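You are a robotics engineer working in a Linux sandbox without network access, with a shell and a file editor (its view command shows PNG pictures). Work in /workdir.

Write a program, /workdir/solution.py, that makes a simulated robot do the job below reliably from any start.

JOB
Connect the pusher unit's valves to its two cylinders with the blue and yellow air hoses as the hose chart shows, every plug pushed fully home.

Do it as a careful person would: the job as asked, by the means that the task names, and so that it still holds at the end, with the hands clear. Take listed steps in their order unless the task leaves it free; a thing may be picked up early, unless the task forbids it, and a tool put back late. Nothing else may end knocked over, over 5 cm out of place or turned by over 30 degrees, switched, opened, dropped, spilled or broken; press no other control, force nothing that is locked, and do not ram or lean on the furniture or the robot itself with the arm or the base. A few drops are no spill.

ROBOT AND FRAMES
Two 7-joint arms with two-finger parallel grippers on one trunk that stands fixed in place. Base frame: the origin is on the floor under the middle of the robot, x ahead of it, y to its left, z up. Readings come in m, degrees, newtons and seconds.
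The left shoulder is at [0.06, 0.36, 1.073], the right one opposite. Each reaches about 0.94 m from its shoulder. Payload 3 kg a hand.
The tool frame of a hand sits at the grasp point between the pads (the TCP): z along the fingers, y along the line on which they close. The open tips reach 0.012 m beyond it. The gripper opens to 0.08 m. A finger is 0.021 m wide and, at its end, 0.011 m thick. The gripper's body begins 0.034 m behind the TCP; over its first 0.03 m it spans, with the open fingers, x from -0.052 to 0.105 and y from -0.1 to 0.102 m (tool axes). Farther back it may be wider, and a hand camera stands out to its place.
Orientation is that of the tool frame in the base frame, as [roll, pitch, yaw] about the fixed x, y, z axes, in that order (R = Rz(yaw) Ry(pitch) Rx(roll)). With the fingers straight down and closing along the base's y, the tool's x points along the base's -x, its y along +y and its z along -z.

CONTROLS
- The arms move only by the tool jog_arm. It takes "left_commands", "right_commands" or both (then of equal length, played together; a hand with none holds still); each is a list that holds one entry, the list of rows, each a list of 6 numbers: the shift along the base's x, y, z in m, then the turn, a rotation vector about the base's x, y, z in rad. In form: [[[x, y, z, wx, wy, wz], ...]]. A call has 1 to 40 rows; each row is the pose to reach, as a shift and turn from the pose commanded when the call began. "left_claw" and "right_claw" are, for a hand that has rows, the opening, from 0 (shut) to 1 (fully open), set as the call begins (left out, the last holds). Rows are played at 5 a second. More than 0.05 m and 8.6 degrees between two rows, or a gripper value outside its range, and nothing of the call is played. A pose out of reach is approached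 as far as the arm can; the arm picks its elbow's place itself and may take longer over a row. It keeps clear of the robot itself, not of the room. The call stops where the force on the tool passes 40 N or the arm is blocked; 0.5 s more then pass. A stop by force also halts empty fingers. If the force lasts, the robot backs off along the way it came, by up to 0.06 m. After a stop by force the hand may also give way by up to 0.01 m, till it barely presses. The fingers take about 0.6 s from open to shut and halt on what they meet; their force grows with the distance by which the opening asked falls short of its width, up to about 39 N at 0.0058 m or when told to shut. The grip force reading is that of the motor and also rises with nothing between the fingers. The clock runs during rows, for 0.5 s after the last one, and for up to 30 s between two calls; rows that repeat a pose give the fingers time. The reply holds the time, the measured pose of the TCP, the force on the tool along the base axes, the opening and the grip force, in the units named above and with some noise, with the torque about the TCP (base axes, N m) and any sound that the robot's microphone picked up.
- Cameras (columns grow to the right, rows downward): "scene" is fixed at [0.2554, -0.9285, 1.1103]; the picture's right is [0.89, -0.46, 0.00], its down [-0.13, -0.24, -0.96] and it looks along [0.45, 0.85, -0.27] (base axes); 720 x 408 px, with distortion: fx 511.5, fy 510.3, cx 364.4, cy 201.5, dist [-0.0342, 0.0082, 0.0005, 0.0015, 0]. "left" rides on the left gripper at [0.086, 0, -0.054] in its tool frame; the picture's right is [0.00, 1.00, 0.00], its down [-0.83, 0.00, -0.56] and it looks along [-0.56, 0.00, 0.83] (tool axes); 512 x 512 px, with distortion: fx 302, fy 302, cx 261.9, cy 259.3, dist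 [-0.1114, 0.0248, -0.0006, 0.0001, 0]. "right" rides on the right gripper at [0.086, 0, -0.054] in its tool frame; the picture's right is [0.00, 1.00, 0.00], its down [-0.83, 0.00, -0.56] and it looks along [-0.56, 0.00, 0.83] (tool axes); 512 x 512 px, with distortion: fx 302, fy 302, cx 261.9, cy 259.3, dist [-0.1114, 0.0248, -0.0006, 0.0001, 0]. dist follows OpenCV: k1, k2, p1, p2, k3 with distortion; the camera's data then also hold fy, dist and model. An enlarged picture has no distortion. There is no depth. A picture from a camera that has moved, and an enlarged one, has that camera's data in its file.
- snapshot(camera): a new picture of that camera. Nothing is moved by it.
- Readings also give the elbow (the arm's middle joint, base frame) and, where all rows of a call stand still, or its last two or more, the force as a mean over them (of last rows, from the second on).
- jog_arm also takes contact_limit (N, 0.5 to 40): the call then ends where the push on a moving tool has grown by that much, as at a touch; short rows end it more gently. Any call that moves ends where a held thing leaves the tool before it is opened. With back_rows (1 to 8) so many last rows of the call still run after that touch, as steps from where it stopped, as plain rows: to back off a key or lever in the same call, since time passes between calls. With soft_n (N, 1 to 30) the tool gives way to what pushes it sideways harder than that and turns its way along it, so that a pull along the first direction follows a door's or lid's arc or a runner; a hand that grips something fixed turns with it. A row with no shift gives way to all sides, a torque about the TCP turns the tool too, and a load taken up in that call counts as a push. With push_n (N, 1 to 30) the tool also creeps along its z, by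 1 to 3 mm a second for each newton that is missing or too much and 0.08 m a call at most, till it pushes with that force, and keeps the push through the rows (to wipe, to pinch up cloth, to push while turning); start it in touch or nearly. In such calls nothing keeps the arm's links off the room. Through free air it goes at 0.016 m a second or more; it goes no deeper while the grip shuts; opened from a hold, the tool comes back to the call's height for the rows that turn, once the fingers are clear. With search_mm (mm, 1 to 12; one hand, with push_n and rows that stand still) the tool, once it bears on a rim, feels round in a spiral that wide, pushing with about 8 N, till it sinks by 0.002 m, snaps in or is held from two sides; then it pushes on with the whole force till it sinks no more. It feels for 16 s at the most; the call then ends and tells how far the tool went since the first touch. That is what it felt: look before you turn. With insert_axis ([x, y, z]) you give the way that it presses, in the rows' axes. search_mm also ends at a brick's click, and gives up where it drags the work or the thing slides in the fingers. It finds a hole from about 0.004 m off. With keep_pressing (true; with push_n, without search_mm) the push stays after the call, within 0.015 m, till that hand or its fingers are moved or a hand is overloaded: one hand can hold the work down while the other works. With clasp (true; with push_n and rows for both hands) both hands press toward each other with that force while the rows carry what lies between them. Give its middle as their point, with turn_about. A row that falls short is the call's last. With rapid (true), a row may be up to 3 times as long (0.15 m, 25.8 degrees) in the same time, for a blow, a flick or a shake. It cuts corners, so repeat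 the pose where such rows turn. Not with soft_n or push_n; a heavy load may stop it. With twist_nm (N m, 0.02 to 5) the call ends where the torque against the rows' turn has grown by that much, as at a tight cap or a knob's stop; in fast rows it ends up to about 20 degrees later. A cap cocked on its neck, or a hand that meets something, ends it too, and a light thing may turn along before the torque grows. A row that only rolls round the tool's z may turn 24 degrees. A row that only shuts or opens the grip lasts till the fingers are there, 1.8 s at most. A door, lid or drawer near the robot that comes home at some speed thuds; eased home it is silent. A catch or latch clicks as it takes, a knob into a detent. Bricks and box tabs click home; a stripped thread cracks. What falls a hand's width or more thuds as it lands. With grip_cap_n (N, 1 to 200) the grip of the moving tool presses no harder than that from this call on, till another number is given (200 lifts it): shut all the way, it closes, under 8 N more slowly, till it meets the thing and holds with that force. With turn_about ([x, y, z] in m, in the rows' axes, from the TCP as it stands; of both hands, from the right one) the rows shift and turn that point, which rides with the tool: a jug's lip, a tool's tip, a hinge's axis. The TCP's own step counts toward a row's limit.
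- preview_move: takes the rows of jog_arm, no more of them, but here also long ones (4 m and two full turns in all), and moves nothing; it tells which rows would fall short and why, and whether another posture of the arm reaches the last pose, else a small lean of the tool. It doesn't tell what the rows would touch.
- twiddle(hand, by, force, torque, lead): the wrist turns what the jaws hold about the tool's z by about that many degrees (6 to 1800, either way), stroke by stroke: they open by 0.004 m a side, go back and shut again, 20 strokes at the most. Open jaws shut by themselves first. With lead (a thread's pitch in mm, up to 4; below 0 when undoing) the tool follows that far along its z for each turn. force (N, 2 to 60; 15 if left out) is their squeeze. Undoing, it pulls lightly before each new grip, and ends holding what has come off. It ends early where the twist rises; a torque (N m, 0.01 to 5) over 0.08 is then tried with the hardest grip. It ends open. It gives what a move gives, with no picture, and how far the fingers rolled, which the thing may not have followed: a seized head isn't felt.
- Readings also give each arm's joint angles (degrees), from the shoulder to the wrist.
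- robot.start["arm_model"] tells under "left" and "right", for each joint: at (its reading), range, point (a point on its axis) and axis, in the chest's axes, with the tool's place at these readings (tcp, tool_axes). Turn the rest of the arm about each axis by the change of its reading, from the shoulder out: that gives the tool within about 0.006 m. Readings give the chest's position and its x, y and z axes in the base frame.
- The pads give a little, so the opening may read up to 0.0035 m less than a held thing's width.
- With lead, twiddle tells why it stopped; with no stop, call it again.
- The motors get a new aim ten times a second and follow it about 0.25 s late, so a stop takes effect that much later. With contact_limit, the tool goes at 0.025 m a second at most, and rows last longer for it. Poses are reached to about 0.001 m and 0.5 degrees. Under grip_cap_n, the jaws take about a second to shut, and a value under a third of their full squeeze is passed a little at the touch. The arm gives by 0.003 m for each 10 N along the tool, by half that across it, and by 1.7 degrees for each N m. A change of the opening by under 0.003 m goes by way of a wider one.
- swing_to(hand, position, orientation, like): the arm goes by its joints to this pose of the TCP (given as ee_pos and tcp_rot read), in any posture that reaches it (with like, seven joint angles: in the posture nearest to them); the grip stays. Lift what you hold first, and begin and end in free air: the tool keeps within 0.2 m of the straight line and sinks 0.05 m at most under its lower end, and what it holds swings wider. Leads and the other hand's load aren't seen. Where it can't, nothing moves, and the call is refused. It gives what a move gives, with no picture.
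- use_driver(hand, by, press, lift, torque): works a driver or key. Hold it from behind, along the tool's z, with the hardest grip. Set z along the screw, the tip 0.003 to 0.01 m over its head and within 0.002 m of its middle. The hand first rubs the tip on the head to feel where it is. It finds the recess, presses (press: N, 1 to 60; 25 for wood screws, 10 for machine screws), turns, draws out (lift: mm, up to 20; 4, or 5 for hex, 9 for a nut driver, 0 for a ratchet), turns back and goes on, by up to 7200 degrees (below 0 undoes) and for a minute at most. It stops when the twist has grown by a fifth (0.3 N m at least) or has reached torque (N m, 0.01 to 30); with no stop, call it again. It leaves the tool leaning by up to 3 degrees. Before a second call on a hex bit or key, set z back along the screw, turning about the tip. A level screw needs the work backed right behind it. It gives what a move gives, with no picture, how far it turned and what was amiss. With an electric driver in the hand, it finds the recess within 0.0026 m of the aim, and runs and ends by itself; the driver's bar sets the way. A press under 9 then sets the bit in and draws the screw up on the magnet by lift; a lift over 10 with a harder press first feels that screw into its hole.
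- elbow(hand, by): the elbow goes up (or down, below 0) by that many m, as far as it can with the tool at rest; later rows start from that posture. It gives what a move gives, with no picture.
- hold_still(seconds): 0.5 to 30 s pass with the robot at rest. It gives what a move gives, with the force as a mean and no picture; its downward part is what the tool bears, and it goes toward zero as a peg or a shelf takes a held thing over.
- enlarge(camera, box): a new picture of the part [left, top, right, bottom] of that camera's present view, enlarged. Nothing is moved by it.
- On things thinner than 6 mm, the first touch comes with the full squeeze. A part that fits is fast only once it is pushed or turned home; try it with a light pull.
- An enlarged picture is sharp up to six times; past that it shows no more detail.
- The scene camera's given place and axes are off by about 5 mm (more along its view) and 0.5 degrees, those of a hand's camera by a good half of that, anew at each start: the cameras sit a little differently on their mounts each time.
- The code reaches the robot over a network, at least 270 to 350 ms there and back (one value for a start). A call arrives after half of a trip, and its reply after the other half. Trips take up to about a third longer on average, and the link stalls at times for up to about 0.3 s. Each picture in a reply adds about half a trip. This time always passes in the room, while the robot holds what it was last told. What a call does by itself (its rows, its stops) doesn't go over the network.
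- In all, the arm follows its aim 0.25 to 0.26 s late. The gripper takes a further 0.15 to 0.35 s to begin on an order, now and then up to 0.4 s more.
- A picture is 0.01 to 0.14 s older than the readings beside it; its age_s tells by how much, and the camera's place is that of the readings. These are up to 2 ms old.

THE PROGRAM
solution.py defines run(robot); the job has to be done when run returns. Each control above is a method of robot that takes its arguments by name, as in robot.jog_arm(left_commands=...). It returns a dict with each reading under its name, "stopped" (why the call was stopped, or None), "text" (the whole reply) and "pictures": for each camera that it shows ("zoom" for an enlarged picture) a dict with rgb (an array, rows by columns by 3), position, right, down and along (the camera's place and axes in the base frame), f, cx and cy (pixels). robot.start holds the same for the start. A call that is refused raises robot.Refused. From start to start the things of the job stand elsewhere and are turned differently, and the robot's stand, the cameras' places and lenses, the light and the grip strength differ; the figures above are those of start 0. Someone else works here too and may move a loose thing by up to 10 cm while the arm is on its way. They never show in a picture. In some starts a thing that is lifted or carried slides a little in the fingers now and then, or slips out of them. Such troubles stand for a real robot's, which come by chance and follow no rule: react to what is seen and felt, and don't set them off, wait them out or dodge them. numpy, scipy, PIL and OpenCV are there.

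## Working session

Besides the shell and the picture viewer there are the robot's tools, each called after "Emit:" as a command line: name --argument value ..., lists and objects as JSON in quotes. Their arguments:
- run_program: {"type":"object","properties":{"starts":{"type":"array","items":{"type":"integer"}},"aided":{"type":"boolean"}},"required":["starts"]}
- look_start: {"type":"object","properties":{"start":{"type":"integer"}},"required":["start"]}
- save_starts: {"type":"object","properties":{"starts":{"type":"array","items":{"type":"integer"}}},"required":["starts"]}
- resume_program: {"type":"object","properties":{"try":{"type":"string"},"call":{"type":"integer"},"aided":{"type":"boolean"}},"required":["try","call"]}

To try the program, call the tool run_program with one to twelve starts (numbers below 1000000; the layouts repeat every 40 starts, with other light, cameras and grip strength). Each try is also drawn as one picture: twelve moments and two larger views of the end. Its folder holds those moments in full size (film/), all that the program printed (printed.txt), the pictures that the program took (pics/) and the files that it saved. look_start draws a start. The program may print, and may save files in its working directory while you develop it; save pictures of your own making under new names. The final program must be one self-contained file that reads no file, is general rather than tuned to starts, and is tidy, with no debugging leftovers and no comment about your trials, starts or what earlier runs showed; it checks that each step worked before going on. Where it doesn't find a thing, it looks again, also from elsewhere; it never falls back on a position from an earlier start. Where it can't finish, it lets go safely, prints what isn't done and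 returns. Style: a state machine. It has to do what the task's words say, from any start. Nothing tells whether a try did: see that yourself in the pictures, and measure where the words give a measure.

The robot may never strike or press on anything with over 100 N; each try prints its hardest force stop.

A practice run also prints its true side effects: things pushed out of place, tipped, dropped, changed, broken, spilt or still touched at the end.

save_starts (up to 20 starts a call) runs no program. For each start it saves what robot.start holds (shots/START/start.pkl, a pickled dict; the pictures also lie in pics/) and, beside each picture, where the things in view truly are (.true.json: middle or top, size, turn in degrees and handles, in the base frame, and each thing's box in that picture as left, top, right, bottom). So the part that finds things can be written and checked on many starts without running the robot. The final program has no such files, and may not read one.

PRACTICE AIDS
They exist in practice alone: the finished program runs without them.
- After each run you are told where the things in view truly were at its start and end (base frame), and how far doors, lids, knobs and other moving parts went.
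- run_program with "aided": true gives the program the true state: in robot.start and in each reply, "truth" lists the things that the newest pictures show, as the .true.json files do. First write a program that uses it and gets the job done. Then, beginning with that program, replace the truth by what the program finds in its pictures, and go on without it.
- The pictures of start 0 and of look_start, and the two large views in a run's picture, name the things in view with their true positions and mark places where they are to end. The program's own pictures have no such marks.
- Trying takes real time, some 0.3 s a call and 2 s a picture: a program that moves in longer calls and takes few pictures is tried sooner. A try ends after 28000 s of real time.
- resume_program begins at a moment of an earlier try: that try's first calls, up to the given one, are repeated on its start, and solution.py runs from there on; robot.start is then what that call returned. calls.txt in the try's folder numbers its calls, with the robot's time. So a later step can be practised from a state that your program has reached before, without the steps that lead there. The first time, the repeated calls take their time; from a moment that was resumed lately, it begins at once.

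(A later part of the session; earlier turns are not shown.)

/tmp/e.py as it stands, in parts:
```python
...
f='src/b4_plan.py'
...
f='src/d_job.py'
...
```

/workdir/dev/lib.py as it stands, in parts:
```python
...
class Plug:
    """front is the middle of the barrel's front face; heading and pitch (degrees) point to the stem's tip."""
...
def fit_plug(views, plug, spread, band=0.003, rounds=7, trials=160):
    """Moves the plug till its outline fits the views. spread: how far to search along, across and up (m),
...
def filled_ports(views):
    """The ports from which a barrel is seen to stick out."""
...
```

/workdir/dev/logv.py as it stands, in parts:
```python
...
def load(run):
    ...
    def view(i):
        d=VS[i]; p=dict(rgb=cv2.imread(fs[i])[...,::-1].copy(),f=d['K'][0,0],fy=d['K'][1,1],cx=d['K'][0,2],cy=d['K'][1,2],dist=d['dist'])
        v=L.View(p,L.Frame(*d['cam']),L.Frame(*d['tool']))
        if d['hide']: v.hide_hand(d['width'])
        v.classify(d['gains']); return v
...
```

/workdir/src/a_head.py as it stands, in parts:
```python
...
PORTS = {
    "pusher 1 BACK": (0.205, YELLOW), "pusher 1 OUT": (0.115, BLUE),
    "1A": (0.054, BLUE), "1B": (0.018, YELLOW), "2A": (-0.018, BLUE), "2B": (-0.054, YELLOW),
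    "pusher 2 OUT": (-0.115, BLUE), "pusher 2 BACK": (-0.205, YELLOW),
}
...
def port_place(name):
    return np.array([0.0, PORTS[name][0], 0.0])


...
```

```bash
cd /workdir; grep -l "pop" runs/0*/log.txt runs/0*/printed.txt; grep -h -B6 -A3 "pop" runs/0*/log.txt | cut -c1-330 | head -30; cat > dev/t31.py <<'E'
# depth of the seated plugs from the last survey of each run
import os; os.environ['OMP_NUM_THREADS']='1'
import sys,time; sys.path.insert(0,'/workdir/dev')
from logv import *
for spec in sys.argv[1:]:
    run,k=(spec+':-1').split(':')[:2]; LOG,view,fs=load(run); e=[e for e in LOG if e[0]=='survey'][int(k)]
    V=[view(i) for i in range(e[1]-4,e[1])]; out=[]
    F=L.filled_ports(V)
    for name,(y,c) in L.PORTS.items():
        if name not in F: out.append('   -     '); continue
        p=L.fit_plug(V,L.Plug(c,L.port_place(name)-[0.002,0,0],0.0),(0.003,0.0005,0.0005,0,0),band=0.002)
        out.append('%4.1f(%.1f)'%(1000*p.front[0],p.quality))
    print(spec[-14:],' '.join(out),flush=True)
E
python3 dev/t31.py runs/038_start93:22 runs/038_start93:24 runs/038_start93:31 runs/038_start93:33 runs/038_start93:45 runs/038_start93:60 runs/038_start93:80 runs/038_* runs/036_*
```

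```text
runs/015_start16/log.txt
   play 531 6 -> [-0.0686, -0.0221, 0.0144] [15.5, 0.0] at [-0.0684, -0.0213, 0.0146] [15.5, 0.1] w 0.0219 F [-0.4, -0.3, -0.2] {'contact_limit': 6} t 1495.5   
   play 532 3 -> [-0.0686, -0.0221, 0.0144] [15.5, 0.0] at [-0.0687, -0.0223, 0.0147] [15.5, 0.1] w 0.0219 F [-0.2, 0.0, 0.3] {'contact_limit': 6} t 1497.0   
   play 533 4 -> [-0.0686, -0.0221, -0.0026] [15.5, 0.0] at [-0.0684, -0.022, -0.0026] [15.5, -0.2] w 0.0219 F [-0.7, 0.8, 0.1] {'contact_limit': 5} t 1498.9   
grip (call 533)
   play 534 4 -> [-0.0684, -0.022, -0.0026] [15.5, -0.2] at [-0.0683, -0.0221, -0.0026] [15.4, -0.6] w 0.0043 F [1.2, -0.7, 0.6] {'right_claw': 0.0125} t 1500.5   
shift (call 534)
   play 535 9 -> [-0.1547, -0.0464, 0.0] [72.2, 0.0] at [-0.1554, -0.0455, -0.0008] [72.1, 0.2] w 0.0043 F [-0.1, 0.4, 0.1] {'contact_limit': 10} t 1505.2   pop
set_down (call 535)
   play 536 8 -> [-0.1554, -0.0455, -0.0208] [72.1, 0.2] at [-0.1551, -0.0463, -0.0206] [72.1, 0.1] w 0.0043 F [0.1, -0.2, -0.7] {'contact_limit': 4} t 1507.6   
release (call 536)
038_start93:22    -      -1.8(0.6) -2.1(0.4) -2.8(0.5) -2.2(0.5)    -      -1.1(0.6)    -     
038_start93:24 -3.8(0.5) -1.9(0.5) -1.9(0.4) -2.6(0.5) -2.1(0.5)    -      -1.8(0.6)    -     
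038_start93:31 -1.8(0.5) -1.8(0.5) -2.0(0.4) -3.6(0.5) -2.4(0.4)    -       2.6(0.6)    -     
038_start93:33 -1.4(0.5) -1.6(0.5) -2.4(0.4) -3.7(0.5) -2.5(0.4)    -       2.5(0.6)    -     
038_start93:45 -1.6(0.5) -2.1(0.5) -2.4(0.4) -4.0(0.5) -2.0(0.4)    -       2.6(0.6)    -     
038_start93:60 -2.7(0.5) -1.9(0.5) -1.4(0.4) -4.9(0.5) -2.2(0.4)    -      -2.0(0.5)    -     
038_start93:80 -4.6(0.5) -1.9(0.5)  2.4(0.5) -6.2(0.5) -2.1(0.4)    -       2.1(0.5)    -     
ns/038_start82 -4.8(0.4) -2.8(0.4) -3.7(0.4) -5.3(0.3) -3.6(0.3) -4.0(0.4)  1.6(0.5) -3.9(0.4)
ns/038_start83 -3.0(0.5) -2.1(0.5) -3.0(0.4) -4.5(0.4) -3.1(0.4) -4.0(0.4)  2.0(0.5) -2.8(0.5)
ns/038_start84 -1.8(0.5) -1.2(0.5) -2.1(0.4) -3.8(0.4) -2.6(0.4) -4.0(0.4)  2.2(0.6) -2.7(0.5)
ns/038_start86 -3.5(0.4) -1.9(0.5) -3.4(0.4) -3.9(0.4) -3.3(0.4) -3.4(0.4)  2.5(0.5) -2.6(0.4)
ns/038_start87 -2.8(0.4)  0.6(0.5) -2.8(0.4) -4.1(0.4) -2.9(0.4) -3.9(0.4)  2.3(0.5) -3.5(0.4)
ns/038_start88 -4.6(0.5) -3.7(0.5) -4.3(0.4)  2.3(0.4) -4.2(0.4) -5.9(0.4)  0.5(0.6) -4.9(0.5)
ns/038_start89 -2.6(0.4)  3.5(0.5) -2.1(0.4) -3.0(0.4) -2.1(0.4) -3.5(0.4) -1.6(0.5) -3.0(0.5)
ns/038_start90 -5.1(0.4)  1.7(0.5) -3.3(0.4) -4.4(0.4) -3.3(0.3) -4.7(0.4)  1.9(0.5) -3.1(0.4)
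ns/038_start91 -2.9(0.5)  2.4(0.5) -2.6(0.4) -3.2(0.5) -2.8(0.4) -3.2(0.5)  2.5(0.6) -2.4(0.5)
ns/038_start92 -2.5(0.5)  2.8(0.5) -2.1(0.4) -2.8(0.5)  3.9(0.4) -2.5(0.5)  2.8(0.6) -2.2(0.5)
ns/038_start93 -4.6(0.5) -1.9(0.5) -2.2(0.5) -7.6(0.5) -2.5(0.4)    -      -1.4(0.5)    -     
ns/038_start95 -4.1(0.4)  2.1(0.6) -3.2(0.4) -4.6(0.4) -3.1(0.4) -4.6(0.4)  2.2(0.6) -3.6(0.5)
ns/036_start70 -2.0(0.4) -2.1(0.5) -3.4(0.4) -4.5(0.4) -3.1(0.4) -4.4(0.4)  1.9(0.6) -2.3(0.5)
ns/036_start71 -2.6(0.5)  2.5(0.5) -2.3(0.4) -3.9(0.4) -2.8(0.4) -3.6(0.4)  3.0(0.5) -1.8(0.5)
ns/036_start72 -2.8(0.5) -2.2(0.5) -3.5(0.4) -5.4(0.4) -3.9(0.4) -4.8(0.4)  1.4(0.6) -3.8(0.5)
ns/036_start73 -6.0(0.4) -3.6(0.5) -4.5(0.4) -4.9(0.3)  4.4(0.4) -5.2(0.4) -2.4(0.5) -3.4(0.4)
ns/036_start74 -2.3(0.5)  1.0(0.5) -2.6(0.4) -3.6(0.4) -3.1(0.4) -3.2(0.4) -2.0(0.5) -2.6(0.5)
ns/036_start75 -2.6(0.5)  2.6(0.5) -2.5(0.4) -3.2(0.5)  1.2(0.5) -3.2(0.5)  2.5(0.6) -2.4(0.5)
ns/036_start76 -3.3(0.4) -2.8(0.5) -3.2(0.4) -4.6(0.3) -3.1(0.4) -4.0(0.4)  1.9(0.5)  0.9(0.4)
ns/036_start77 -4.4(0.4)  3.4(0.5) -2.9(0.4) -4.9(0.4) -3.7(0.4) -4.8(0.4)  2.0(0.5) -3.4(0.4)
ns/036_start78 -2.5(0.5)  2.2(0.5) -2.4(0.4) -3.4(0.4) -2.4(0.4) -2.8(0.4)  3.0(0.5) -1.9(0.5)
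ns/036_start79 -3.2(0.4) -2.9(0.5) -3.5(0.4) -5.5(0.4) -4.5(0.4) -4.9(0.4) -3.3(0.5) -4.0(0.5)
ns/036_start80 -4.0(0.4) -2.2(0.5) -3.0(0.4) -4.0(0.4) -2.6(0.4) -3.8(0.4)  2.2(0.6) -2.9(0.5)
ns/036_start81 -2.5(0.4) -2.4(0.5) -2.8(0.4) -4.0(0.3) -3.1(0.4) -4.0(0.4)  2.3(0.5) -3.3(0.4)
```

```bash
cd /workdir; ls; wc -l src/*.py; cat dev/build.sh dev/mk.sh; cat src/a_head.py
```

```text
dev
pics
runs
shots
solution.py
src
src_016
src_021
src_025
src_032
src_035
src_036
start0
   97 src/a_head.py
  392 src/b2_hoses.py
   86 src/b3_bench.py
  477 src/b4_plan.py
  168 src/b_view.py
  111 src/c_arm.py
  368 src/d_job.py
 1699 total
#!/bin/bash
cd /workdir; cat src/a_head.py src/b_view.py src/b[2-9]*.py src/c_arm.py $(ls src/d*.py 2>/dev/null) > dev/lib.py
#!/bin/bash
cd /workdir; bash dev/build.sh; cat dev/lib.py dev/hook.py > solution.py; python3 -c "import ast;ast.parse(open('solution.py').read())"
exit 0
"""Connects the pusher unit's valves to its cylinders with the four air hoses.

The right arm does the work and its hand camera does the looking; the left arm
stands aside. All planning is done in the unit's own frame, which is found from
the eight coloured port rings: the origin is in the middle of the row of ports,
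x points into the ports, y along the row to the left, z up.
"""
from copy import copy
from dataclasses import dataclass
from functools import lru_cache
from itertools import combinations, permutations

import cv2
import numpy as np
from scipy.ndimage import minimum_filter1d
from scipy.optimize import least_squares
from scipy.spatial import cKDTree
from scipy.spatial.transform import Rotation

BLUE, YELLOW = 0, 1

# The unit's ports: place along the row (m) and colour.
PORTS = {
    "pusher 1 BACK": (0.205, YELLOW), "pusher 1 OUT": (0.115, BLUE),
    "1A": (0.054, BLUE), "1B": (0.018, YELLOW), "2A": (-0.018, BLUE), "2B": (-0.054, YELLOW),
    "pusher 2 OUT": (-0.115, BLUE), "pusher 2 BACK": (-0.205, YELLOW),
}
# The hose chart: from valve to cylinder.
CHART = [("1A", "pusher 1 OUT"), ("1B", "pusher 1 BACK"), ("2A", "pusher 2 OUT"), ("2B", "pusher 2 BACK")]
VALVES = [valve for valve, _ in CHART]
PARTNER = {a: b for pair in CHART for a, b in (pair, pair[::-1])}

TABLE = -0.035                  # the table top in the unit's frame
RING_R = 0.0085
BARREL_R, BARREL, SHOULDER, NECK_R, STEM = 0.007, 0.030, 0.024, 0.0045, 0.013
TUBE_R, TUBE = 0.0025, 0.342    # the tube runs from one barrel's back to the other's
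SHOULDER_PLACE = np.array([0.06, -0.36, 1.073])     # of the right arm, in the base frame


# ---------------------------------------------------------------- geometry

def turn(axis, degrees):
    return Rotation.from_euler(axis, degrees, degrees=True).as_matrix()


def hand_axes(yaw, tilt=0.0):
    """Tool axes with the fingers down and tipped forward by tilt, the camera behind them."""
    return np.stack([-direction(yaw, tilt), direction(yaw + 90.0, 0.0 * tilt), direction(yaw, tilt - 90.0)], -1)


def direction(heading, pitch=0.0):
    h, p = np.broadcast_arrays(np.radians(heading), np.radians(pitch))
    return np.stack([np.cos(p) * np.cos(h), np.cos(p) * np.sin(h), np.sin(p)], -1)


def wrap(degrees):
    return (degrees + 180.0) % 360.0 - 180.0


def box_corners(x, y, z):
    return np.array([[a, b, c] for a in x for b in y for c in z], float)


def port_place(name):
    return np.array([0.0, PORTS[name][0], 0.0])


@dataclass
class Frame:
    """A place and axes, given in an outer frame."""
    p: np.ndarray
    R: np.ndarray

    def outer(self, points):
        return points @ self.R.T + self.p

    def inner(self, points):
        return (points - self.p) @ self.R

    def __matmul__(self, other):
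        return Frame(self.outer(other.p), self.R @ other.R)

    def inverse(self):
        return Frame(-self.p @ self.R, self.R.T)


IDENTITY = Frame(np.zeros(3), np.eye(3))


def tool_frame(reply, side="right"):
    return Frame(np.array(reply[side + "_ee_pos"], float), turn("xyz", reply[side + "_tcp_rot"]))


def camera_frame(picture):
    u, _, vt = np.linalg.svd(np.array([picture["right"], picture["down"], picture["along"]], float).T)
    return Frame(np.array(picture["position"], float), u @ vt)
```

```bash
cd /workdir; cat src/b2_hoses.py
```

```text
# ---------------------------------------------------------------- finding plugs

@dataclass
class Plug:
    """front is the middle of the barrel's front face; heading and pitch (degrees) point to the stem's tip."""
    colour: int
    front: np.ndarray
    heading: float
    pitch: float = 0.0
    quality: float = 0.0
    port: str = None

    @property
    def frame(self):
        return Frame(self.front, turn("z", self.heading) @ turn("y", -self.pitch))

    def along(self, distance):
        return self.front + np.multiply.outer(distance, direction(self.heading, self.pitch))

    def moved(self, motion):
        axis = motion.R @ direction(self.heading, self.pitch)
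        return Plug(self.colour, motion.outer(self.front), np.degrees(np.arctan2(axis[1], axis[0])),
                    np.degrees(np.arcsin(np.clip(axis[2], -1, 1))), self.quality)


def barrel_outline(view, plug, count=56):
    """Points on the barrel's outline in this view, in the plug's frame, and the outward normals in the picture."""
    angles = np.linspace(0, 2 * np.pi, 32, endpoint=False)
    rims = np.concatenate([np.c_[np.full(32, -back), radius * np.cos(angles), radius * np.sin(angles)]
                           for back, radius in ((0, BARREL_R), (SHOULDER, BARREL_R), (BARREL, NECK_R))])
    pixels = view.project(plug.frame.outer(rims))
    hull = cv2.convexHull(pixels.astype(np.float32), returnPoints=False).ravel()
    hull = np.r_[hull, hull[0]]
    run = np.r_[0, np.cumsum(np.linalg.norm(np.diff(pixels[hull], axis=0), axis=1))]
    stations = (np.arange(count) + 0.5) / count * run[-1]
    points = np.stack([np.interp(stations, run, rims[hull, k]) for k in range(3)], -1)
    edge = view.project(plug.frame.outer(points))
    tangent = np.roll(edge, -1, 0) - np.roll(edge, 1, 0)
    normals = tangent[:, ::-1] * [1, -1] / (np.linalg.norm(tangent, axis=1, keepdims=True) + 1e-9)
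    return points, normals * np.sign(((edge - edge.mean(0)) * normals).sum())


def outline_contrast(views, plug, places, axes, band):
    """For each trial pose near the plug's: how much more colour lies just inside its outline than just outside."""
    total, weight = np.zeros(len(places)), 1e-6
    for view in views:
        points, normals = barrel_outline(view, plug)
        seen = sample(view.clear, view.project(plug.frame.outer(points))) > 0.99
        if seen.mean() < 0.5:
            continue
        pixels = view.project(places[:, None] + np.einsum("bij,nj->bni", axes, points[seen]))
        reach = max(band / view.pixel_size(plug.front), 2.0)
        for share in (0.3, 0.65, 1.0):
            offset = share * reach * normals[seen]
            mask = view.masks[plug.colour]
            total += (sample(mask, pixels - offset) - sample(mask, pixels + offset)).sum(1)
            weight += seen.sum()
    return total / weight


def fit_plug(views, plug, spread, band=0.003, rounds=7, trials=160):
    """Moves the plug till its outline fits the views. spread: how far to search along, across and up (m),
    and in heading and pitch (degrees)."""
    rng = np.random.default_rng(0)
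    pivot = SHOULDER / 2
    root = np.diag(np.array(spread, float))
    for k in range(rounds):
        noise = rng.standard_normal((trials // 2, 5)) @ root
        steps = np.r_[noise, -noise]
        angles = np.c_[-plug.pitch - steps[:, 4], plug.heading + steps[:, 3]]
        axes = Rotation.from_euler("yz", angles, degrees=True).as_matrix()
        middles = plug.along(-pivot) + steps[:, :3] @ turn("z", plug.heading).T
        contrast = outline_contrast(views, plug, middles + pivot * axes[:, :, 0], axes, band * 0.87 ** k)
        elite = steps[np.argsort(-contrast)[:trials // 8]]
        step = elite.mean(0)
        root = np.r_[elite - step, 0.7 * step[None].repeat(len(elite), 0)] / np.sqrt(len(elite))
        root = np.linalg.qr(root, mode="r")
        middle = plug.along(-pivot) + turn("z", plug.heading) @ step[:3]
        heading, pitch = wrap(plug.heading + step[3]), plug.pitch + step[4]
        plug = Plug(plug.colour, middle + pivot * direction(heading, pitch), heading, pitch)
    plug.quality = outline_contrast(views, plug, plug.front[None], plug.frame.R[None], band)[0]
    return plug


def fit_held_plug(view, plug):
    """How a plug sits between the fingers, seen from behind: sideways, up and in pitch, by its outline's edges."""
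    points, normals = barrel_outline(view, plug, 72)
    rgb = cv2.GaussianBlur(view.rgb.astype(np.float32), (0, 0), 1.0)
    inward = normals / view.pixel_size(plug.front)
    pivot = np.array([-SHOULDER / 2, 0, 0])
    best = np.zeros(3)
    for scale in (1.0, 0.3):
        steps = best + scale * box_corners(np.linspace(-0.0036, 0.0036, 19), np.linspace(-0.005, 0.005, 31),
                                           np.linspace(-15, 15, 21))
        axes = Rotation.from_euler("y", -steps[:, 2:], degrees=True).as_matrix()
        moved = np.einsum("bij,nj->bni", axes, points - pivot) + pivot + np.c_[0 * steps[:, 0], steps[:, :2]][:, None]
        pixels = view.project(plug.frame.outer(moved))
        inner, outer = (sample(rgb, pixels + side * 0.0004 * scale ** 0.5 * inward) for side in (-1, 1))
        edge = np.linalg.norm(inner - outer, axis=-1) / (np.linalg.norm(inner + outer, axis=-1) / 2 + 30)
        coloured = sample(view.masks[plug.colour], pixels - 0.0012 * inward)
        score = (np.tanh(edge / 0.35) * (0.3 + 0.7 * coloured)).mean(1)
        k = np.argmax(score - 8 * np.abs(steps[:, 1]) - 0.003 * np.abs(steps[:, 2]))
        best = steps[k]
    middle = plug.frame.outer(pivot + [0, *best[:2]])
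    pitch = plug.pitch + best[2]
    return Plug(plug.colour, middle - pivot[0] * direction(plug.heading, pitch), plug.heading, pitch, score[k])


class Volume:
    """For each cell of the space over the table and each colour: how badly a hose there would fit the views."""
    ORIGIN = np.array([-0.32, -0.48, TABLE + TUBE_R])
    CELL = np.array([0.0015, 0.0015, 0.003])
    SHAPE = (232, 640, 30)
    UNSEEN = 0.9

    def __init__(self, views):
        nx, ny, nz = self.SHAPE
        coarse = np.stack(np.meshgrid(np.arange(nx // 4) * 4 + 1.5, np.arange(ny // 4) * 4 + 1.5, [0.0],
                                      indexing="ij"), -1)[:, :, 0]
        total = np.zeros((nz, nx, ny, 3), np.float32)
        for view in views:
            own = [cv2.GaussianBlur(mask, (0, 0), 1.0) for mask in view.masks]
            costs = [-np.log(0.1 + 0.9 * np.maximum(own[c], 0.35 * own[1 - c])) for c in (BLUE, YELLOW)]
            layers = (np.dstack(costs + [np.ones_like(view.clear)]) * view.clear[..., None]).astype(np.float32)
            for z in range(nz):
                pixels = view.project(self.ORIGIN + (coarse + [0, 0, z]) * self.CELL).astype(np.float32)
                total[z] += cv2.remap(layers, cv2.resize(pixels, (ny, nx)), None, cv2.INTER_LINEAR)
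        self.cost = [(total[..., c] + 0.15 * self.UNSEEN) / (total[..., 2] + 0.15) for c in (BLUE, YELLOW)]

    def at(self, colour, points):
        cells = np.round((points - self.ORIGIN) / self.CELL).astype(int)
        kept = np.clip(cells, 0, np.array(self.SHAPE) - 1)
        return np.where((cells == kept).all(-1), self.cost[colour][kept[..., 2], kept[..., 0], kept[..., 1]], 2.3)

    def without(self, hose):
        """The same with this hose taken out, so that no other one is traced along it."""
        taken = np.zeros(self.SHAPE[:2], np.float32)
        cells = np.round((hose.path - self.ORIGIN) / self.CELL).astype(np.int32)
        cv2.polylines(taken, [cells[:, [1, 0]].copy()], False, 0.7, 9)
        rest = copy(self)
        rest.cost = [cost + taken for cost in self.cost]
        return rest


def plug_template(heading):
    """Weights around a barrel's front, seen from above: colour on the barrel and its tube, none beside and ahead."""
    ticks = np.arange(-30, 31) * Volume.CELL[0]
    x, y = np.meshgrid(ticks, ticks, indexing="ij")
    c, s, _ = direction(heading)
    along, across = x * c + y * s, np.abs(y * c - x * s)
    parts = [(0.45, -0.022, -0.002, 0.003, 0.006), (0.35, -0.028, -0.001, 0, 0.003), (0.2, -0.042, -0.032, 0, 0.002),
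             (-0.35, -0.024, 0, 0.0095, 0.0125), (-0.35, 0.004, 0.011, 0, 0.006), (-0.2, -0.041, -0.034, 0.0055, 0.009)]
    template = np.zeros(x.shape, np.float32)
    for weight, back, ahead, inner, outer in parts:
        part = (along > back) & (along < ahead) & (across >= inner) & (across < outer)
        template += weight * part / part.sum()
    return template


def filled_ports(views):
    """The ports from which a barrel is seen to stick out."""
    filled = set()
    for name, (_, colour) in PORTS.items():
        barrel = Plug(colour, port_place(name), 0.0).along(np.linspace(-0.008, -0.026, 5))
        seen = np.array([sample(view.clear, view.project(barrel)) for view in views])
        coloured = np.array([sample(view.masks[colour], view.project(barrel)) for view in views])
        if np.median((seen * coloured).sum(0) / (seen.sum(0) + 0.15)) > 0.45:
            filled.add(name)
    return filled


def find_plugs(views, volume, bench, colour):
    """Everything that looks like a plug of this colour, in a port or not, the best first."""
    headings, levels = np.arange(0, 360, 12), (1, 3, 6, 9)
    templates = [plug_template(heading) for heading in headings]
    match = np.array([[cv2.filter2D(np.exp(-volume.cost[colour][z]), -1, template) for template in templates]
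                      for z in levels]).reshape(-1, *Volume.SHAPE[:2])
    best, which = match.max(0), match.argmax(0)
    peaks = np.argwhere((best >= cv2.dilate(best, np.ones((7, 7)))) & (best > 0.42))
    plugs = [Plug(colour, port_place(name), 0.0, quality=1.0, port=name) for name in PORTS
             if PORTS[name][1] == colour and name in bench.filled]
    guesses = []
    places = Volume.ORIGIN[:2] + Volume.CELL[:2] * peaks
    peaks = peaks[(bench.table_margin(places) > -0.008) | (np.abs(places[:, 1]) < 0.3)]
    for i, j in sorted(peaks.tolist(), key=lambda cell: -best[cell[0], cell[1]])[:16]:
        level, k = divmod(which[i, j], len(headings))
        guess = Plug(colour, Volume.ORIGIN + Volume.CELL * [i, j, levels[level] + 0.5], wrap(headings[k]))
        if guess.front[0] < 0.012 and all(np.linalg.norm(guess.along(-0.012) - plug.along(-0.012)) > 0.018
                                          for plug in plugs):
            guesses.append(guess)
    fits = [fit_plug(views, guess, (0.002, 0.0012, 0.002, 5, 4), rounds=6, trials=128) for guess in guesses]
    for plug in sorted(fits, key=lambda fit: -fit.quality):
        new = all(np.linalg.norm(plug.along(-0.012) - other.along(-0.012)) > 0.009
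                  or abs(wrap(plug.heading - other.heading)) > 60 for other in plugs)
        taken = any(other.port and np.linalg.norm(plug.along(-0.012) - other.along(-0.016)) < 0.014 for other in plugs)
        if new and not taken and plug.quality > 0.2:
            plugs.append(plug)
    return plugs


# ---------------------------------------------------------------- following hoses

# A hose is described by evenly spaced nodes. The first four and the last four lie on the plugs.
NODES, LINK = 35, 0.0122
PLUG_NODES = np.array([0.0064, -0.0058, -0.018, -BARREL])       # their places ahead of the barrel's front
GRIP_NODES = (2, NODES - 3)


@dataclass
class Hose:
    """path runs along the tube from the first plug; the second plug is None if it was not found."""
    plugs: tuple
    path: np.ndarray
    cost: float
    doubtful: bool = False      # another pairing of the plugs fits the views nearly as well
    burdens: tuple = ()         # for each crossing: the node, the other hose's index, the chance that it is on top

    @property
    def colour(self):
        return self.plugs[0].colour

    @property
    def ports(self):
        return tuple(plug and plug.port for plug in self.plugs)

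    def reversed(self):
        return Hose(self.plugs[::-1], self.path[::-1], self.cost, self.doubtful)

    def has(self, plug):
        return any(own and np.linalg.norm(own.along(-0.012) - plug.along(-0.012)) < 0.009 for own in self.plugs)

    def plugs_shared(self, other):
        return sum(self.has(plug) for plug in other.plugs if plug)

    def contradicts(self, other):
        """Whether the other hose joins just one of this one's plugs to a different plug."""
        return all(self.plugs + other.plugs) and self.plugs_shared(other) == 1

    def nodes(self):
        """Where the far part was not seen, it is taken to run straight on."""
        first, second = self.plugs
        onward = self.path[-1] - self.path[-2]
        line = np.r_[first.along(PLUG_NODES[3:]), self.path[1:-1],
                     second.along(PLUG_NODES[3:]) if second else [self.path[-1] + 80 * onward]]
        run = np.r_[0, np.cumsum(np.linalg.norm(np.diff(line, axis=0), axis=1))]
        stations = np.linspace(0, run[-1], NODES - 6) if second else LINK * np.arange(NODES - 3)
        tube = np.stack([np.interp(stations, run, line[:, k]) for k in range(3)], -1)
        far_plug = [second.along(PLUG_NODES[2::-1])] if second else []
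        return np.concatenate([first.along(PLUG_NODES[:3]), tube] + far_plug)


TRACE_STEP = 0.006


def best_per_cell(cells, cost, keep):
    """Indices of the cheapest states in each cell, so many at the most."""
    key = np.round(cells).astype(np.int64) @ (1009 ** np.arange(cells.shape[1]))
    order = np.lexsort((cost, key))
    first = np.r_[True, np.diff(key[order]) != 0]
    rank = np.arange(len(order)) - np.maximum.accumulate(np.where(first, np.arange(len(order)), 0))
    return order[rank < keep]


def follow_tube(volume, plug, others):
    """Beam search along the tube: the best way to each of the other plugs at a hose's length, and the best
    way with no plug at its end."""
    bends = np.array([(a, b) for a in (-28, -17, -10, -6, -2.5, 0, 2.5, 6, 10, 17, 28) for b in (-6, 0, 6)], float)
    bend_cost = 0.25 * (bends[:, 0] / 12) ** 2 + 0.06 * (bends[:, 1] / 6) ** 2
    shifts = np.array([[0, y, z] for y in (-0.0015, 0, 0.0015) for z in (-0.002, 0, 0.002)])
    paths = plug.frame.outer(shifts + [-BARREL, 0, 0])[:, None]
    angles = np.tile([plug.heading + 180.0, -0.5 * plug.pitch], (len(paths), 1))
    cost = np.zeros(len(paths))
    full = round(TUBE / TRACE_STEP)
    hoses, loose = {}, None
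    for n in range(1, full + 4):
        parent = np.repeat(np.arange(len(paths)), len(bends))
        angles = (angles[:, None] + bends).reshape(-1, 2)
        points = paths[parent, -1] + TRACE_STEP * direction(angles[:, 0], angles[:, 1])
        lying = points[:, 2] < Volume.ORIGIN[2]
        points[lying, 2], angles[lying, 1] = Volume.ORIGIN[2], 0.0
        height = points[:, 2] - Volume.ORIGIN[2]
        cost = ((cost[:, None] + bend_cost).ravel() + volume.at(plug.colour, points)
                + 2.0 * height + (0.0 if plug.port else np.minimum(12 * height, 0.06)))
        kept = np.flatnonzero(cost < cost.min() + 9)
        kept = kept[best_per_cell(np.c_[points / [0.002, 0.002, 0.004], angles / [5, 12]][kept], cost[kept], 1)]
        kept = kept[best_per_cell(points[kept, :2] / 0.012, cost[kept], 60)]
        kept = kept[np.argsort(cost[kept])[:500]]
        paths, angles, cost = np.concatenate([paths[parent[kept]], points[kept, None]], 1), angles[kept], cost[kept]
        given_up = cost[0] + 0.55 * (full - n) + 14
        if n <= full and (loose is None or given_up < loose.cost):
            loose = Hose((plug, None), paths[0], given_up)
        if cost[0] > 40:
            break
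        if n < full - 3:
            continue
        for k, other in enumerate(others):
            gap = np.linalg.norm(paths[:, -1] - other.along(-BARREL), axis=1)
            total = (cost * full / n + (gap / 0.004) ** 2 + (wrap(angles[:, 0] - other.heading) / 25) ** 2
                     + ((n - full) * TRACE_STEP / 0.007) ** 2)
            if k not in hoses or total.min() < hoses[k].cost:
                hoses[k] = Hose((plug, other), paths[total.argmin()], total.min())
    return [hose for hose in hoses.values() if hose.cost < 45] + [loose]


def crossings(views, hose, other):
    """The nodes at which the hose crosses the other one, and the chance that it lies underneath."""
    stations = np.arange(0, NODES - 1, 0.125)
    lines = [np.stack([np.interp(stations, np.arange(NODES), axis) for axis in each.nodes().T], -1)
             for each in (hose, other)]
    gaps, nearest = cKDTree(lines[1][:, :2]).query(lines[0][:, :2])
    for i in np.flatnonzero((gaps < 0.003) & (gaps <= minimum_filter1d(gaps, 41))):
        pieces = [line[max(at - 8, 0):at + 9] for line, at in zip(lines, (i, nearest[i]))]
        evidence = (lines[1][nearest[i], 2] - lines[0][i, 2]) / 0.004
        if hose.colour != other.colour:
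            covered = [np.mean([sample(view.masks[1 - colour] - view.masks[colour], view.project(piece)).max()
                                for view in views]) for colour, piece in zip((hose.colour, other.colour), pieces)]
            evidence += 3 * (covered[0] - covered[1])
        yield round(i / 8), 0.5 + 0.5 * np.tanh(evidence)


def ways_from(volume, plug, plugs, filled):
    """The hoses that may start at this plug. A finished one can only lead to the partner port."""
    finished = [other for other in plugs if other.port and PARTNER[other.port] in filled]
    if not any(plug is other for other in finished):
        return follow_tube(volume, plug, [other for other in plugs
                                          if not any(other is taken for taken in finished + [plug])])
    partners = [other for other in finished if other.port == PARTNER[plug.port]]
    *traced, loose = follow_tube(volume, plug, partners)
    return traced or [Hose((plug, partners[0]), loose.path, 45.0, doubtful=True) if partners else loose]


def possible_hoses(volume, plugs, filled):
    """The hoses that may start at any of these plugs, the likeliest first."""
    hoses = [hose for plug in plugs for hose in ways_from(volume, plug, plugs, filled)]
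    for hose in hoses:
        hose.cost += sum(25 * max(0.6 - (plug.quality if plug else 0.3), 0) for plug in hose.plugs)
    return sorted((hose for hose in hoses if hose.cost < 44 or hose.ports[0]), key=lambda hose: hose.cost)


def explanations(options):
    """Pairs of these hoses and single ones with their costs, the best first. Each plug in a port has to be
    accounted for, and so should each one that is clearly seen."""
    choices = [(hose.cost + 55, [hose]) for hose in options]
    for a, b in combinations(options, 2):
        if not a.plugs_shared(b):
            shared = (cKDTree(a.path).query(b.path)[0] < 0.0035).sum()
            choices.append((a.cost + b.cost + 0.7 * shared, [a, b]))
    choices = [(cost - sum(100 if plug.port else 25 * max(plug.quality - 0.5, 0)
                           for hose in hoses for plug in hose.plugs if plug), hoses) for cost, hoses in choices]
    return sorted(choices, key=lambda choice: choice[0]) or [(0, [])]


def find_pair(volume, plugs, filled):
    """The two hoses of one colour that explain the views best; fewer if they are not to be seen.
    Where they cross, one is easily mistaken for the other, so each is traced again with its mate taken out."""
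    options = possible_hoses(volume, plugs, filled)
    if sum(all(hose.plugs) for hose in explanations(options)[0][1]) < 2:
        mates = []
        for hose in options:
            if all(hose.plugs) and hose.cost < 30 and all(hose.plugs_shared(mate) < 2 for mate in mates):
                mates.append(hose)
        for mate in mates[:3]:
            options += possible_hoses(volume.without(mate), [plug for plug in plugs if not mate.has(plug)], filled)
    choices = explanations(options)
    best_cost, best = choices[0]
    rivals = [hose for cost, hoses in choices if cost < best_cost + 7 for hose in hoses]
    unaccounted = len(best) < 2 or (not all(best[0].plugs + best[1].plugs)
                                    and cKDTree(best[0].path[:, :2]).query(best[1].path[:, :2])[0].min() < 0.01)
    for hose in best:
        hose.doubtful |= any(hose.contradicts(rival) for rival in rivals) or (unaccounted and not all(hose.ports))
    return [hose.reversed() if hose.ports[1] and not hose.ports[0] else hose for hose in best]


def find_hoses(views, bench):
    volume = Volume(views)
    found = [hose for colour in (BLUE, YELLOW)
             for hose in find_pair(volume, find_plugs(views, volume, bench, colour)[:14], bench.filled)]
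    for hose in found:
        hose.burdens = [(node, j, above) for j, other in enumerate(found) if other is not hose
                        for node, above in crossings(views, hose, other)]
    return found


def still_there(view, hose, node):
    """Whether the view shows the hose's colour along the piece around this node."""
    piece = hose.nodes()[max(node - 4, 1):min(node + 5, NODES - 1)]
    pixels = view.project(piece)
    seen = sample(view.clear, pixels) > 0.5
    slack = 2 * int(0.003 / view.pixel_size(piece.mean(0))) + 1
    colour = sample(cv2.dilate(view.masks[hose.colour], np.ones((slack, slack))), pixels[seen])
    return not seen.any() or np.mean(colour > 0.5) > 0.6
```

```bash
cd /workdir; cat src/d_job.py
```

```text
# ---------------------------------------------------------------- the job

PARKED = (0.48, 0.42, 1.48, 0, 45)              # the left hand, in the base frame
SEARCH_POSES = [(0.62, -0.15, 1.0, 0, 5), (0.55, -0.15, 1.08, 0, 5), (0.58, -0.32, 1.05, 0, 5),
                (0.58, 0.02, 1.05, 0, 5), (0.48, -0.15, 1.08, 0, 15)]
CALIBRATION_POSES = [(-0.08, 0.10, 0.10, 0, 28), (-0.09, 0.06, 0.11, -45, 12), (-0.09, -0.06, 0.11, 45, 12),
                     (-0.08, -0.10, 0.10, 0, 28), (-0.07, 0, 0.14, 0, -12)]
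SURVEY_POSES = np.array([(-0.17, -0.22, 0.235, 0, 0), (-0.10, -0.08, 0.21, 0, -15),
                         (-0.10, 0.08, 0.21, 0, -15), (-0.17, 0.22, 0.235, 0, 0)])
TRAVEL_HEIGHT = 0.11
LEAST_WIDTH = 0.0108            # the opening reads more than this while the fingers hold a barrel
MOST_STEPS = 80
MOST_ATTEMPTS = 4               # at one port before the plug is let go


def port_grip(port):
    """The hand's pose for gripping a plug that sticks in this port."""
    return np.array([-0.024, PORTS[port][0], touch_height(TILT) - TABLE - BARREL_R, 0, TILT])


class Job:
    """The state machine: each state is a method that returns the next one, or None at the end."""

    def __init__(self, robot):
        self.robot = robot
        self.arm = Arm(robot, "right")
        self.rng = np.random.default_rng(0)
        self.search_poses = list(SEARCH_POSES)
        self.table_felt = False
        self.table_error = 0.0      # how much higher the table was felt than it is taken to be
        self.latched = set()        # ports whose plug has gone home and withstood a pull
        self.silent = set()         # those of them at which no snap was heard
        self.joined = set()         # ports whose hose has been followed all the way to the partner port
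        self.setbacks = []          # steps that went wrong
        self.tidied = []            # the tidying steps since the last connection
        self.steps = self.relooks = self.attempts = 0
        self.hoses, self.bench, self.step = [], None, None
        self.held = None            # the gripped plug, in the tool frame
        self.way = None             # the poses by which the held hose is lifted and laid out

    def run(self):
        state = self.prepare
        while state:
            state = state()

    # ---- looking

    def prepare(self):
        """Raises the left arm out of the right one's way."""
        left = Arm(self.robot, "left")
        for _ in range(3):
            if left.move(PARKED):
                break
        return self.find_unit if left.pose[1] > PARKED[1] - 0.1 else self.finish

    def find_unit(self):
        arm = self.arm
        arm.work = IDENTITY
        if not self.search_poses:
            return self.finish
        arm.move(self.search_poses.pop(0), **arm.claw(0.08))
        unit = find_port_row(arm.look())
        if unit is None or np.linalg.norm(unit.p - arm.frame.p) > 0.45:
            return self.find_unit
        arm.work = unit
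        return self.calibrate

    def calibrate(self):
        """Measures the unit's place and the camera's mounting from several close views of the port rings."""
        arm, sightings = self.arm, []
        for pose in CALIBRATION_POSES:
            arm.move(pose, rest=2)
            view = arm.look()
            sightings += [(view, name, ring_middle(view, IDENTITY, name)) for name in PORTS]
        sightings = [sighting for sighting in sightings if sighting[2] is not None]
        if len(sightings) < 14:
            return self.find_unit
        unit, error, miss = calibrate(sightings, IDENTITY)
        if miss > 0.6:
            return self.find_unit
        arm.work, arm.camera_error = arm.work @ unit, error
        return self.survey

    def survey(self):
        """Looks over the whole table, from other places each time it has to look again."""
        arm, views = self.arm, []
        scatter = self.rng.uniform(-1, 1, SURVEY_POSES.shape) * [0.03, 0.04, 0.02, 15, 0]
        for pose in (SURVEY_POSES + scatter * (self.relooks > 0))[::1 if arm.pose[1] < 0 else -1]:
            arm.move(pose, **arm.claw(0.08))
            views.append(arm.look())
        self.bench = Bench(views, arm.work.inner(SHOULDER_PLACE), filled_ports(views))
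        self.hoses = find_hoses(views, self.bench)
        finished = [hose for hose in self.hoses if all(hose.ports)]
        self.joined = {port for hose in finished for port in hose.ports if port in self.joined or not hose.doubtful}
        whole = len(self.hoses) == len(CHART) and self.latched <= self.bench.filled
        traced = all(all(hose.plugs) for hose in self.hoses) and len(self.joined) == 2 * len(finished)
        if self.relooks < (3 if not whole else 1 if not traced else 0):
            self.relooks += 1
            return self.survey
        if "pop" in arm.heard and self.latched <= self.bench.filled:
            self.latched.clear()        # some plug has come unlatched without leaving its port
        self.latched &= self.bench.filled
        self.relooks, arm.heard = 0, ""
        return self.plan

    def plan(self):
        self.steps += 1
        self.attempts = 0
        if all(set(hose.ports) <= self.latched for hose in self.hoses) or self.steps > MOST_STEPS:
            return self.finish
        for hose in self.hoses:
            for port, node in zip(hose.ports, GRIP_NODES):
                if port and port not in self.latched:
                    self.step = Step("reseat", hose, node, port_grip(port), tail_grip(PARTNER[port], LANES[5]), port)
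                    return self.approach
        self.step = Planner(self.bench, self.hoses, self.setbacks, self.tidied, self.rng).choose()
        if self.step is None:
            self.relooks = 1
            return self.survey
        self.tidied = [] if self.step.kind == "connect" else self.tidied + [self.step]
        return self.approach

    # ---- taking hold

    def approach(self):
        """Hovers over the grip, checks that the hose still lies there and comes down close to it."""
        arm, step = self.arm, self.step
        hover = at_height(step.grip, step.grip[2] + 0.05)
        if not (arm.move(at_height(hover, TRAVEL_HEIGHT), **arm.claw(0.0 if step.kind == "rake" else GAP), rest=0)
                and arm.move(hover, rest=2, step=0.02)):
            return self.set_back
        if step.kind == "connect":
            seen = step.hose.plugs[GRIP_NODES.index(step.node)]
            view = arm.look_at(seen.along(-0.012), 0.035)
            lying = Plug(seen.colour, np.r_[seen.front[:2], TABLE + BARREL_R], seen.heading)
            plug = fit_plug([view], lying, (0.003, 0.002, 0, 5, 0), band=0.002)
            if plug.quality < 0.45 or np.linalg.norm(plug.front - lying.front) > 0.009:
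                return self.set_back
            step.grip = table_poses(plug.along(-GRIP_BACK), step.grip[3] + wrap(plug.heading - step.grip[3]), TILT)
            step.goal = step.grip.copy()
            if self.bench.hand_margin(step.grip) < -0.004:
                return self.set_back
        elif not still_there(arm.look(), step.hose, step.node):
            return self.set_back
        if not arm.settle(at_height(step.grip, step.grip[2] + 0.017), contact_limit=6):
            return self.set_back
        if step.kind == "reseat":
            return self.grip if arm.settle(step.grip, contact_limit=5) else self.set_back
        on_table = step.grip[2] < touch_height(step.grip[4]) + 0.002 and not step.wipe
        return self.feel_table if on_table and not self.table_felt else self.descend

    def feel_table(self):
        """Lowers the fingers till they touch the table, which has to be about where it is expected."""
        arm, grip = self.arm, self.step.grip
        heights = grip[2] + np.linspace(0.005, -0.005, 16)
        arm.move(*(at_height(grip, z) for z in heights), step=0.003, contact_limit=4)
        error = arm.pose[2] - grip[2]
        if abs(error) > 0.0022:
            return self.set_back
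        self.table_felt, self.table_error = True, error
        return self.descend

    def descend(self):
        """Brings the fingers down round the hose, to just above what it lies on."""
        arm, step = self.arm, self.step
        low = step.grip[2] + self.table_error + (SKIM if step.kind == "rake" else 0.0008)
        heights = [z for z in low + np.linspace(0.004, 0.001, 4) if z < arm.pose[2]] + [low]
        arm.move(*(at_height(step.grip, z) for z in heights), step=0.002, contact_limit=4)
        if not arm.reply["stopped"] and arm.pose[2] > low + 0.0012:
            arm.move(at_height(step.grip, low), step=0.0006, contact_limit=4)
        if step.wipe and arm.pose[2] < low + 0.008:
            return self.wipe
        if arm.pose[2] > low + 0.0018:
            return self.set_back
        return self.rake if step.kind == "rake" else self.grip

    def grip(self):
        arm, step = self.arm, self.step
        on_plug = step.node in GRIP_NODES
        arm.set_opening(0.0 if on_plug else 0.001)
        if not (0.002 if step.kind == "shift" else LEAST_WIDTH) < arm.width < (0.0145 if on_plug else 0.0065):
            return self.set_back
        if step.kind == "shift":
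            return self.shift
        height = 0.0 if step.kind == "reseat" else TABLE + BARREL_R
        front = np.r_[arm.pose[:2], height] + GRIP_BACK * direction(arm.pose[3])
        self.held = Plug(step.hose.colour, front, arm.pose[3]).moved(arm.frame.inverse())
        return self.push if step.kind == "reseat" else self.lift if self.hose_is_loose() else self.carry

    def lead(self, goal, lowest):
        """Carries what is held over to the goal, as low as the things on the way allow."""
        start = self.arm.pose
        for z in np.arange(lowest, 0.075, 0.005):
            way = np.linspace(at_height(start, z), at_height(goal, z), 30)
            if self.bench.hand_margin(way).min() > 0:
                break
        return self.arm.move(way[0], way[-1], step=0.015, rest=0, contact_limit=10)

    # ---- tidying

    def wipe(self):
        """Rolls the tube out from under the fingertips, so that they can come down behind it."""
        arm, step = self.arm, self.step
        back = np.r_[-0.002 * direction(step.grip[3]), 0, 0]
        arm.play([arm.pose + k * back for k in range(1, 16)], push_n=3)
        step.wipe = False
        above = at_height(step.grip, step.grip[2] + 0.017)
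        if arm.move(at_height(arm.pose, above[2] + 0.006), step=0.01, rest=0) and arm.settle(above, contact_limit=6):
            return self.descend
        return self.set_back

    def rake(self):
        goal = at_height(self.step.goal, self.step.goal[2] + self.table_error + SKIM)
        swept = self.arm.move(goal, step=0.01, contact_limit=8)
        return self.release if swept else self.set_back

    def shift(self):
        if not self.lead(self.step.goal, TABLE + 0.035):
            self.setbacks.append(self.step)
        return self.set_down

    def set_down(self):
        """Lowers what is held till it meets the table or whatever lies there."""
        pose = self.arm.pose
        if self.arm.width > 0.002:
            low = self.step.goal[2] + self.table_error + 0.002
            self.arm.move(at_height(pose, low + 0.003), at_height(pose, low + 0.0015), at_height(pose, low),
                          step=0.004, contact_limit=4)
        return self.release

    # ---- connecting

    def pose_for(self, front):
        """The hand pose that holds the plug level, facing the unit, with its front at this place."""
        plug = self.held.moved(hand_frame((0, 0, 0, 0, TILT)))
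        tilt = np.clip(TILT - plug.pitch, TILT - 5, TILT + 9)
        plug = self.held.moved(hand_frame((0, 0, 0, 0, tilt)))
        return np.r_[front - plug.along(STEM) + [STEM, 0, 0], 0, tilt]

    def hose_is_loose(self):
        return PARTNER[self.step.port] not in self.bench.filled

    def lift(self):
        """Lifts the hose by its plug till it hangs free, unless something holds it down."""
        arm, step = self.arm, self.step
        self.way = laying_way(arm.pose, step.port, step.lane)
        step.goal = at_height(arm.pose, touch_height(TILT))
        arm.move(*self.way[:2], step=0.015, contact_limit=8)
        if arm.width < 0.002:
            return self.set_back
        if arm.reply["stopped"]:
            self.setbacks.append(step)
            return self.shift
        return self.lay_out

    def lay_out(self):
        """Brings the hanging hose over its lane and lays it down there, the tail first. The tail may bounce
        as it meets the table, so it is lowered slowly till it stands."""
        arm = self.arm
        for poses, step in ((self.way[2:5], 0.012), (self.way[5:6], 0.0006), (self.way[6:], 0.014)):
            if arm.width > LEAST_WIDTH:
                arm.move(*poses, step=step, rest=0)
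        return self.carry if arm.width > LEAST_WIDTH and self.attempts < MOST_ATTEMPTS else self.set_down

    def carry(self):
        lined_up = self.pose_for(port_place(self.step.port) - [STANDOFF, 0, 0])
        return self.inspect if self.lead(lined_up, 0.035) else self.take_back

    def inspect(self):
        """Looks how the plug sits between the fingers now."""
        arm = self.arm
        if not arm.move(self.pose_for(port_place(self.step.port) + [-0.028, 0, 0.012]), step=0.01, contact_limit=8):
            return self.take_back
        expected = self.held.moved(arm.frame)
        view = arm.look_at(expected.along(-0.014), 0.02, hide_hand=False)
        plug = fit_held_plug(view, expected)
        self.held = plug.moved(arm.frame.inverse())
        standard = self.held.moved(hand_frame((0, 0, 0, 0, TILT)))
        if plug.quality < 0.35 or abs(standard.pitch) > 12 or standard.front[0] < 0.0145 or arm.width < LEAST_WIDTH:
            return self.take_back
        return self.line_up

    def line_up(self):
        self.attempts += 1
        before_port = self.pose_for(port_place(self.step.port) - [STEM + 0.009, 0, 0])
        return self.push if self.arm.settle(before_port, contact_limit=5) else self.withdraw

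    def push(self):
        """Pushes the plug in till it snaps; failing that, feels for the way in and pushes harder."""
        arm = self.arm
        arm.heard = ""
        arm.move(self.pose_for(port_place(self.step.port) + [0.009, 0, 0]), step=0.0012, contact_limit=17)
        if "snap" not in arm.heard:
            arm.play([arm.pose] * 2, push_n=24, search_mm=4, insert_axis=arm.work.R[:, 0].tolist())
        return self.test_hold

    def test_hold(self):
        """A plug that is home has snapped in and withstands a light pull."""
        arm, port = self.arm, self.step.port
        home = arm.pose
        arm.move(home - [0.014, 0, 0, 0, 0], step=0.0008, contact_limit=5)
        sounds, arm.heard = arm.heard, ""
        if arm.width < LEAST_WIDTH:
            return self.set_back
        if not arm.reply["stopped"] or home[0] - arm.pose[0] > 0.003:
            return self.withdraw
        if "snap" in sounds and "pop" not in sounds.rpartition("snap")[2]:
            self.silent.discard(port)
        elif self.attempts < MOST_ATTEMPTS:
            return self.regrip
        else:
            self.silent.add(port)
        self.latched.add(port)
        return self.release

    def regrip(self):
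        """Takes a new hold of a plug that sticks short of home, so that the fingers don't cant it."""
        arm, step = self.arm, self.step
        self.attempts += 1
        step.kind, step.grip = "reseat", port_grip(step.port)
        arm.set_opening(GAP)
        return self.grip if arm.settle(step.grip, contact_limit=5) else self.set_back

    def withdraw(self):
        """Draws a plug that has not gone home back from its port."""
        arm = self.arm
        if not arm.move(np.r_[-0.028 - GRIP_BACK, arm.pose[1:]], step=0.002, contact_limit=8):
            return self.set_back
        return self.inspect if self.attempts < MOST_ATTEMPTS else self.take_back

    def take_back(self):
        """Gives the port up for now. A loose hose is laid out again: pushed back, it would bow over the edge."""
        self.setbacks.append(self.step)
        self.attempts = MOST_ATTEMPTS
        if self.arm.width < 0.002:
            return self.release
        return self.lift if self.hose_is_loose() else self.shift

    # ---- letting go

    def set_back(self):
        self.setbacks.append(self.step)
        return self.release

    def release(self):
        arm = self.arm
        if self.step.kind != "rake" and arm.width < GAP - 0.003:
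            arm.set_opening(GAP)
        pose = arm.pose
        if self.step.kind == "rake":
            pose[:3] += 0.01 * direction(pose[3], 35)
        arm.move(pose, at_height(pose, max(pose[2], TRAVEL_HEIGHT)), step=0.015, rest=0)
        return self.survey

    def finish(self):
        for valve, cylinder in CHART:
            if not {valve, cylinder} <= self.latched:
                print(f"Not done: the hose from {valve} to {cylinder}.")
            elif not {valve, cylinder} <= self.joined - self.silent:
                print(f"Plugged in, but not confirmed: the hose from {valve} to {cylinder}.")
            else:
                print(f"Done: {valve} to {cylinder}.")


def run(robot):
    Job(robot).run()
```

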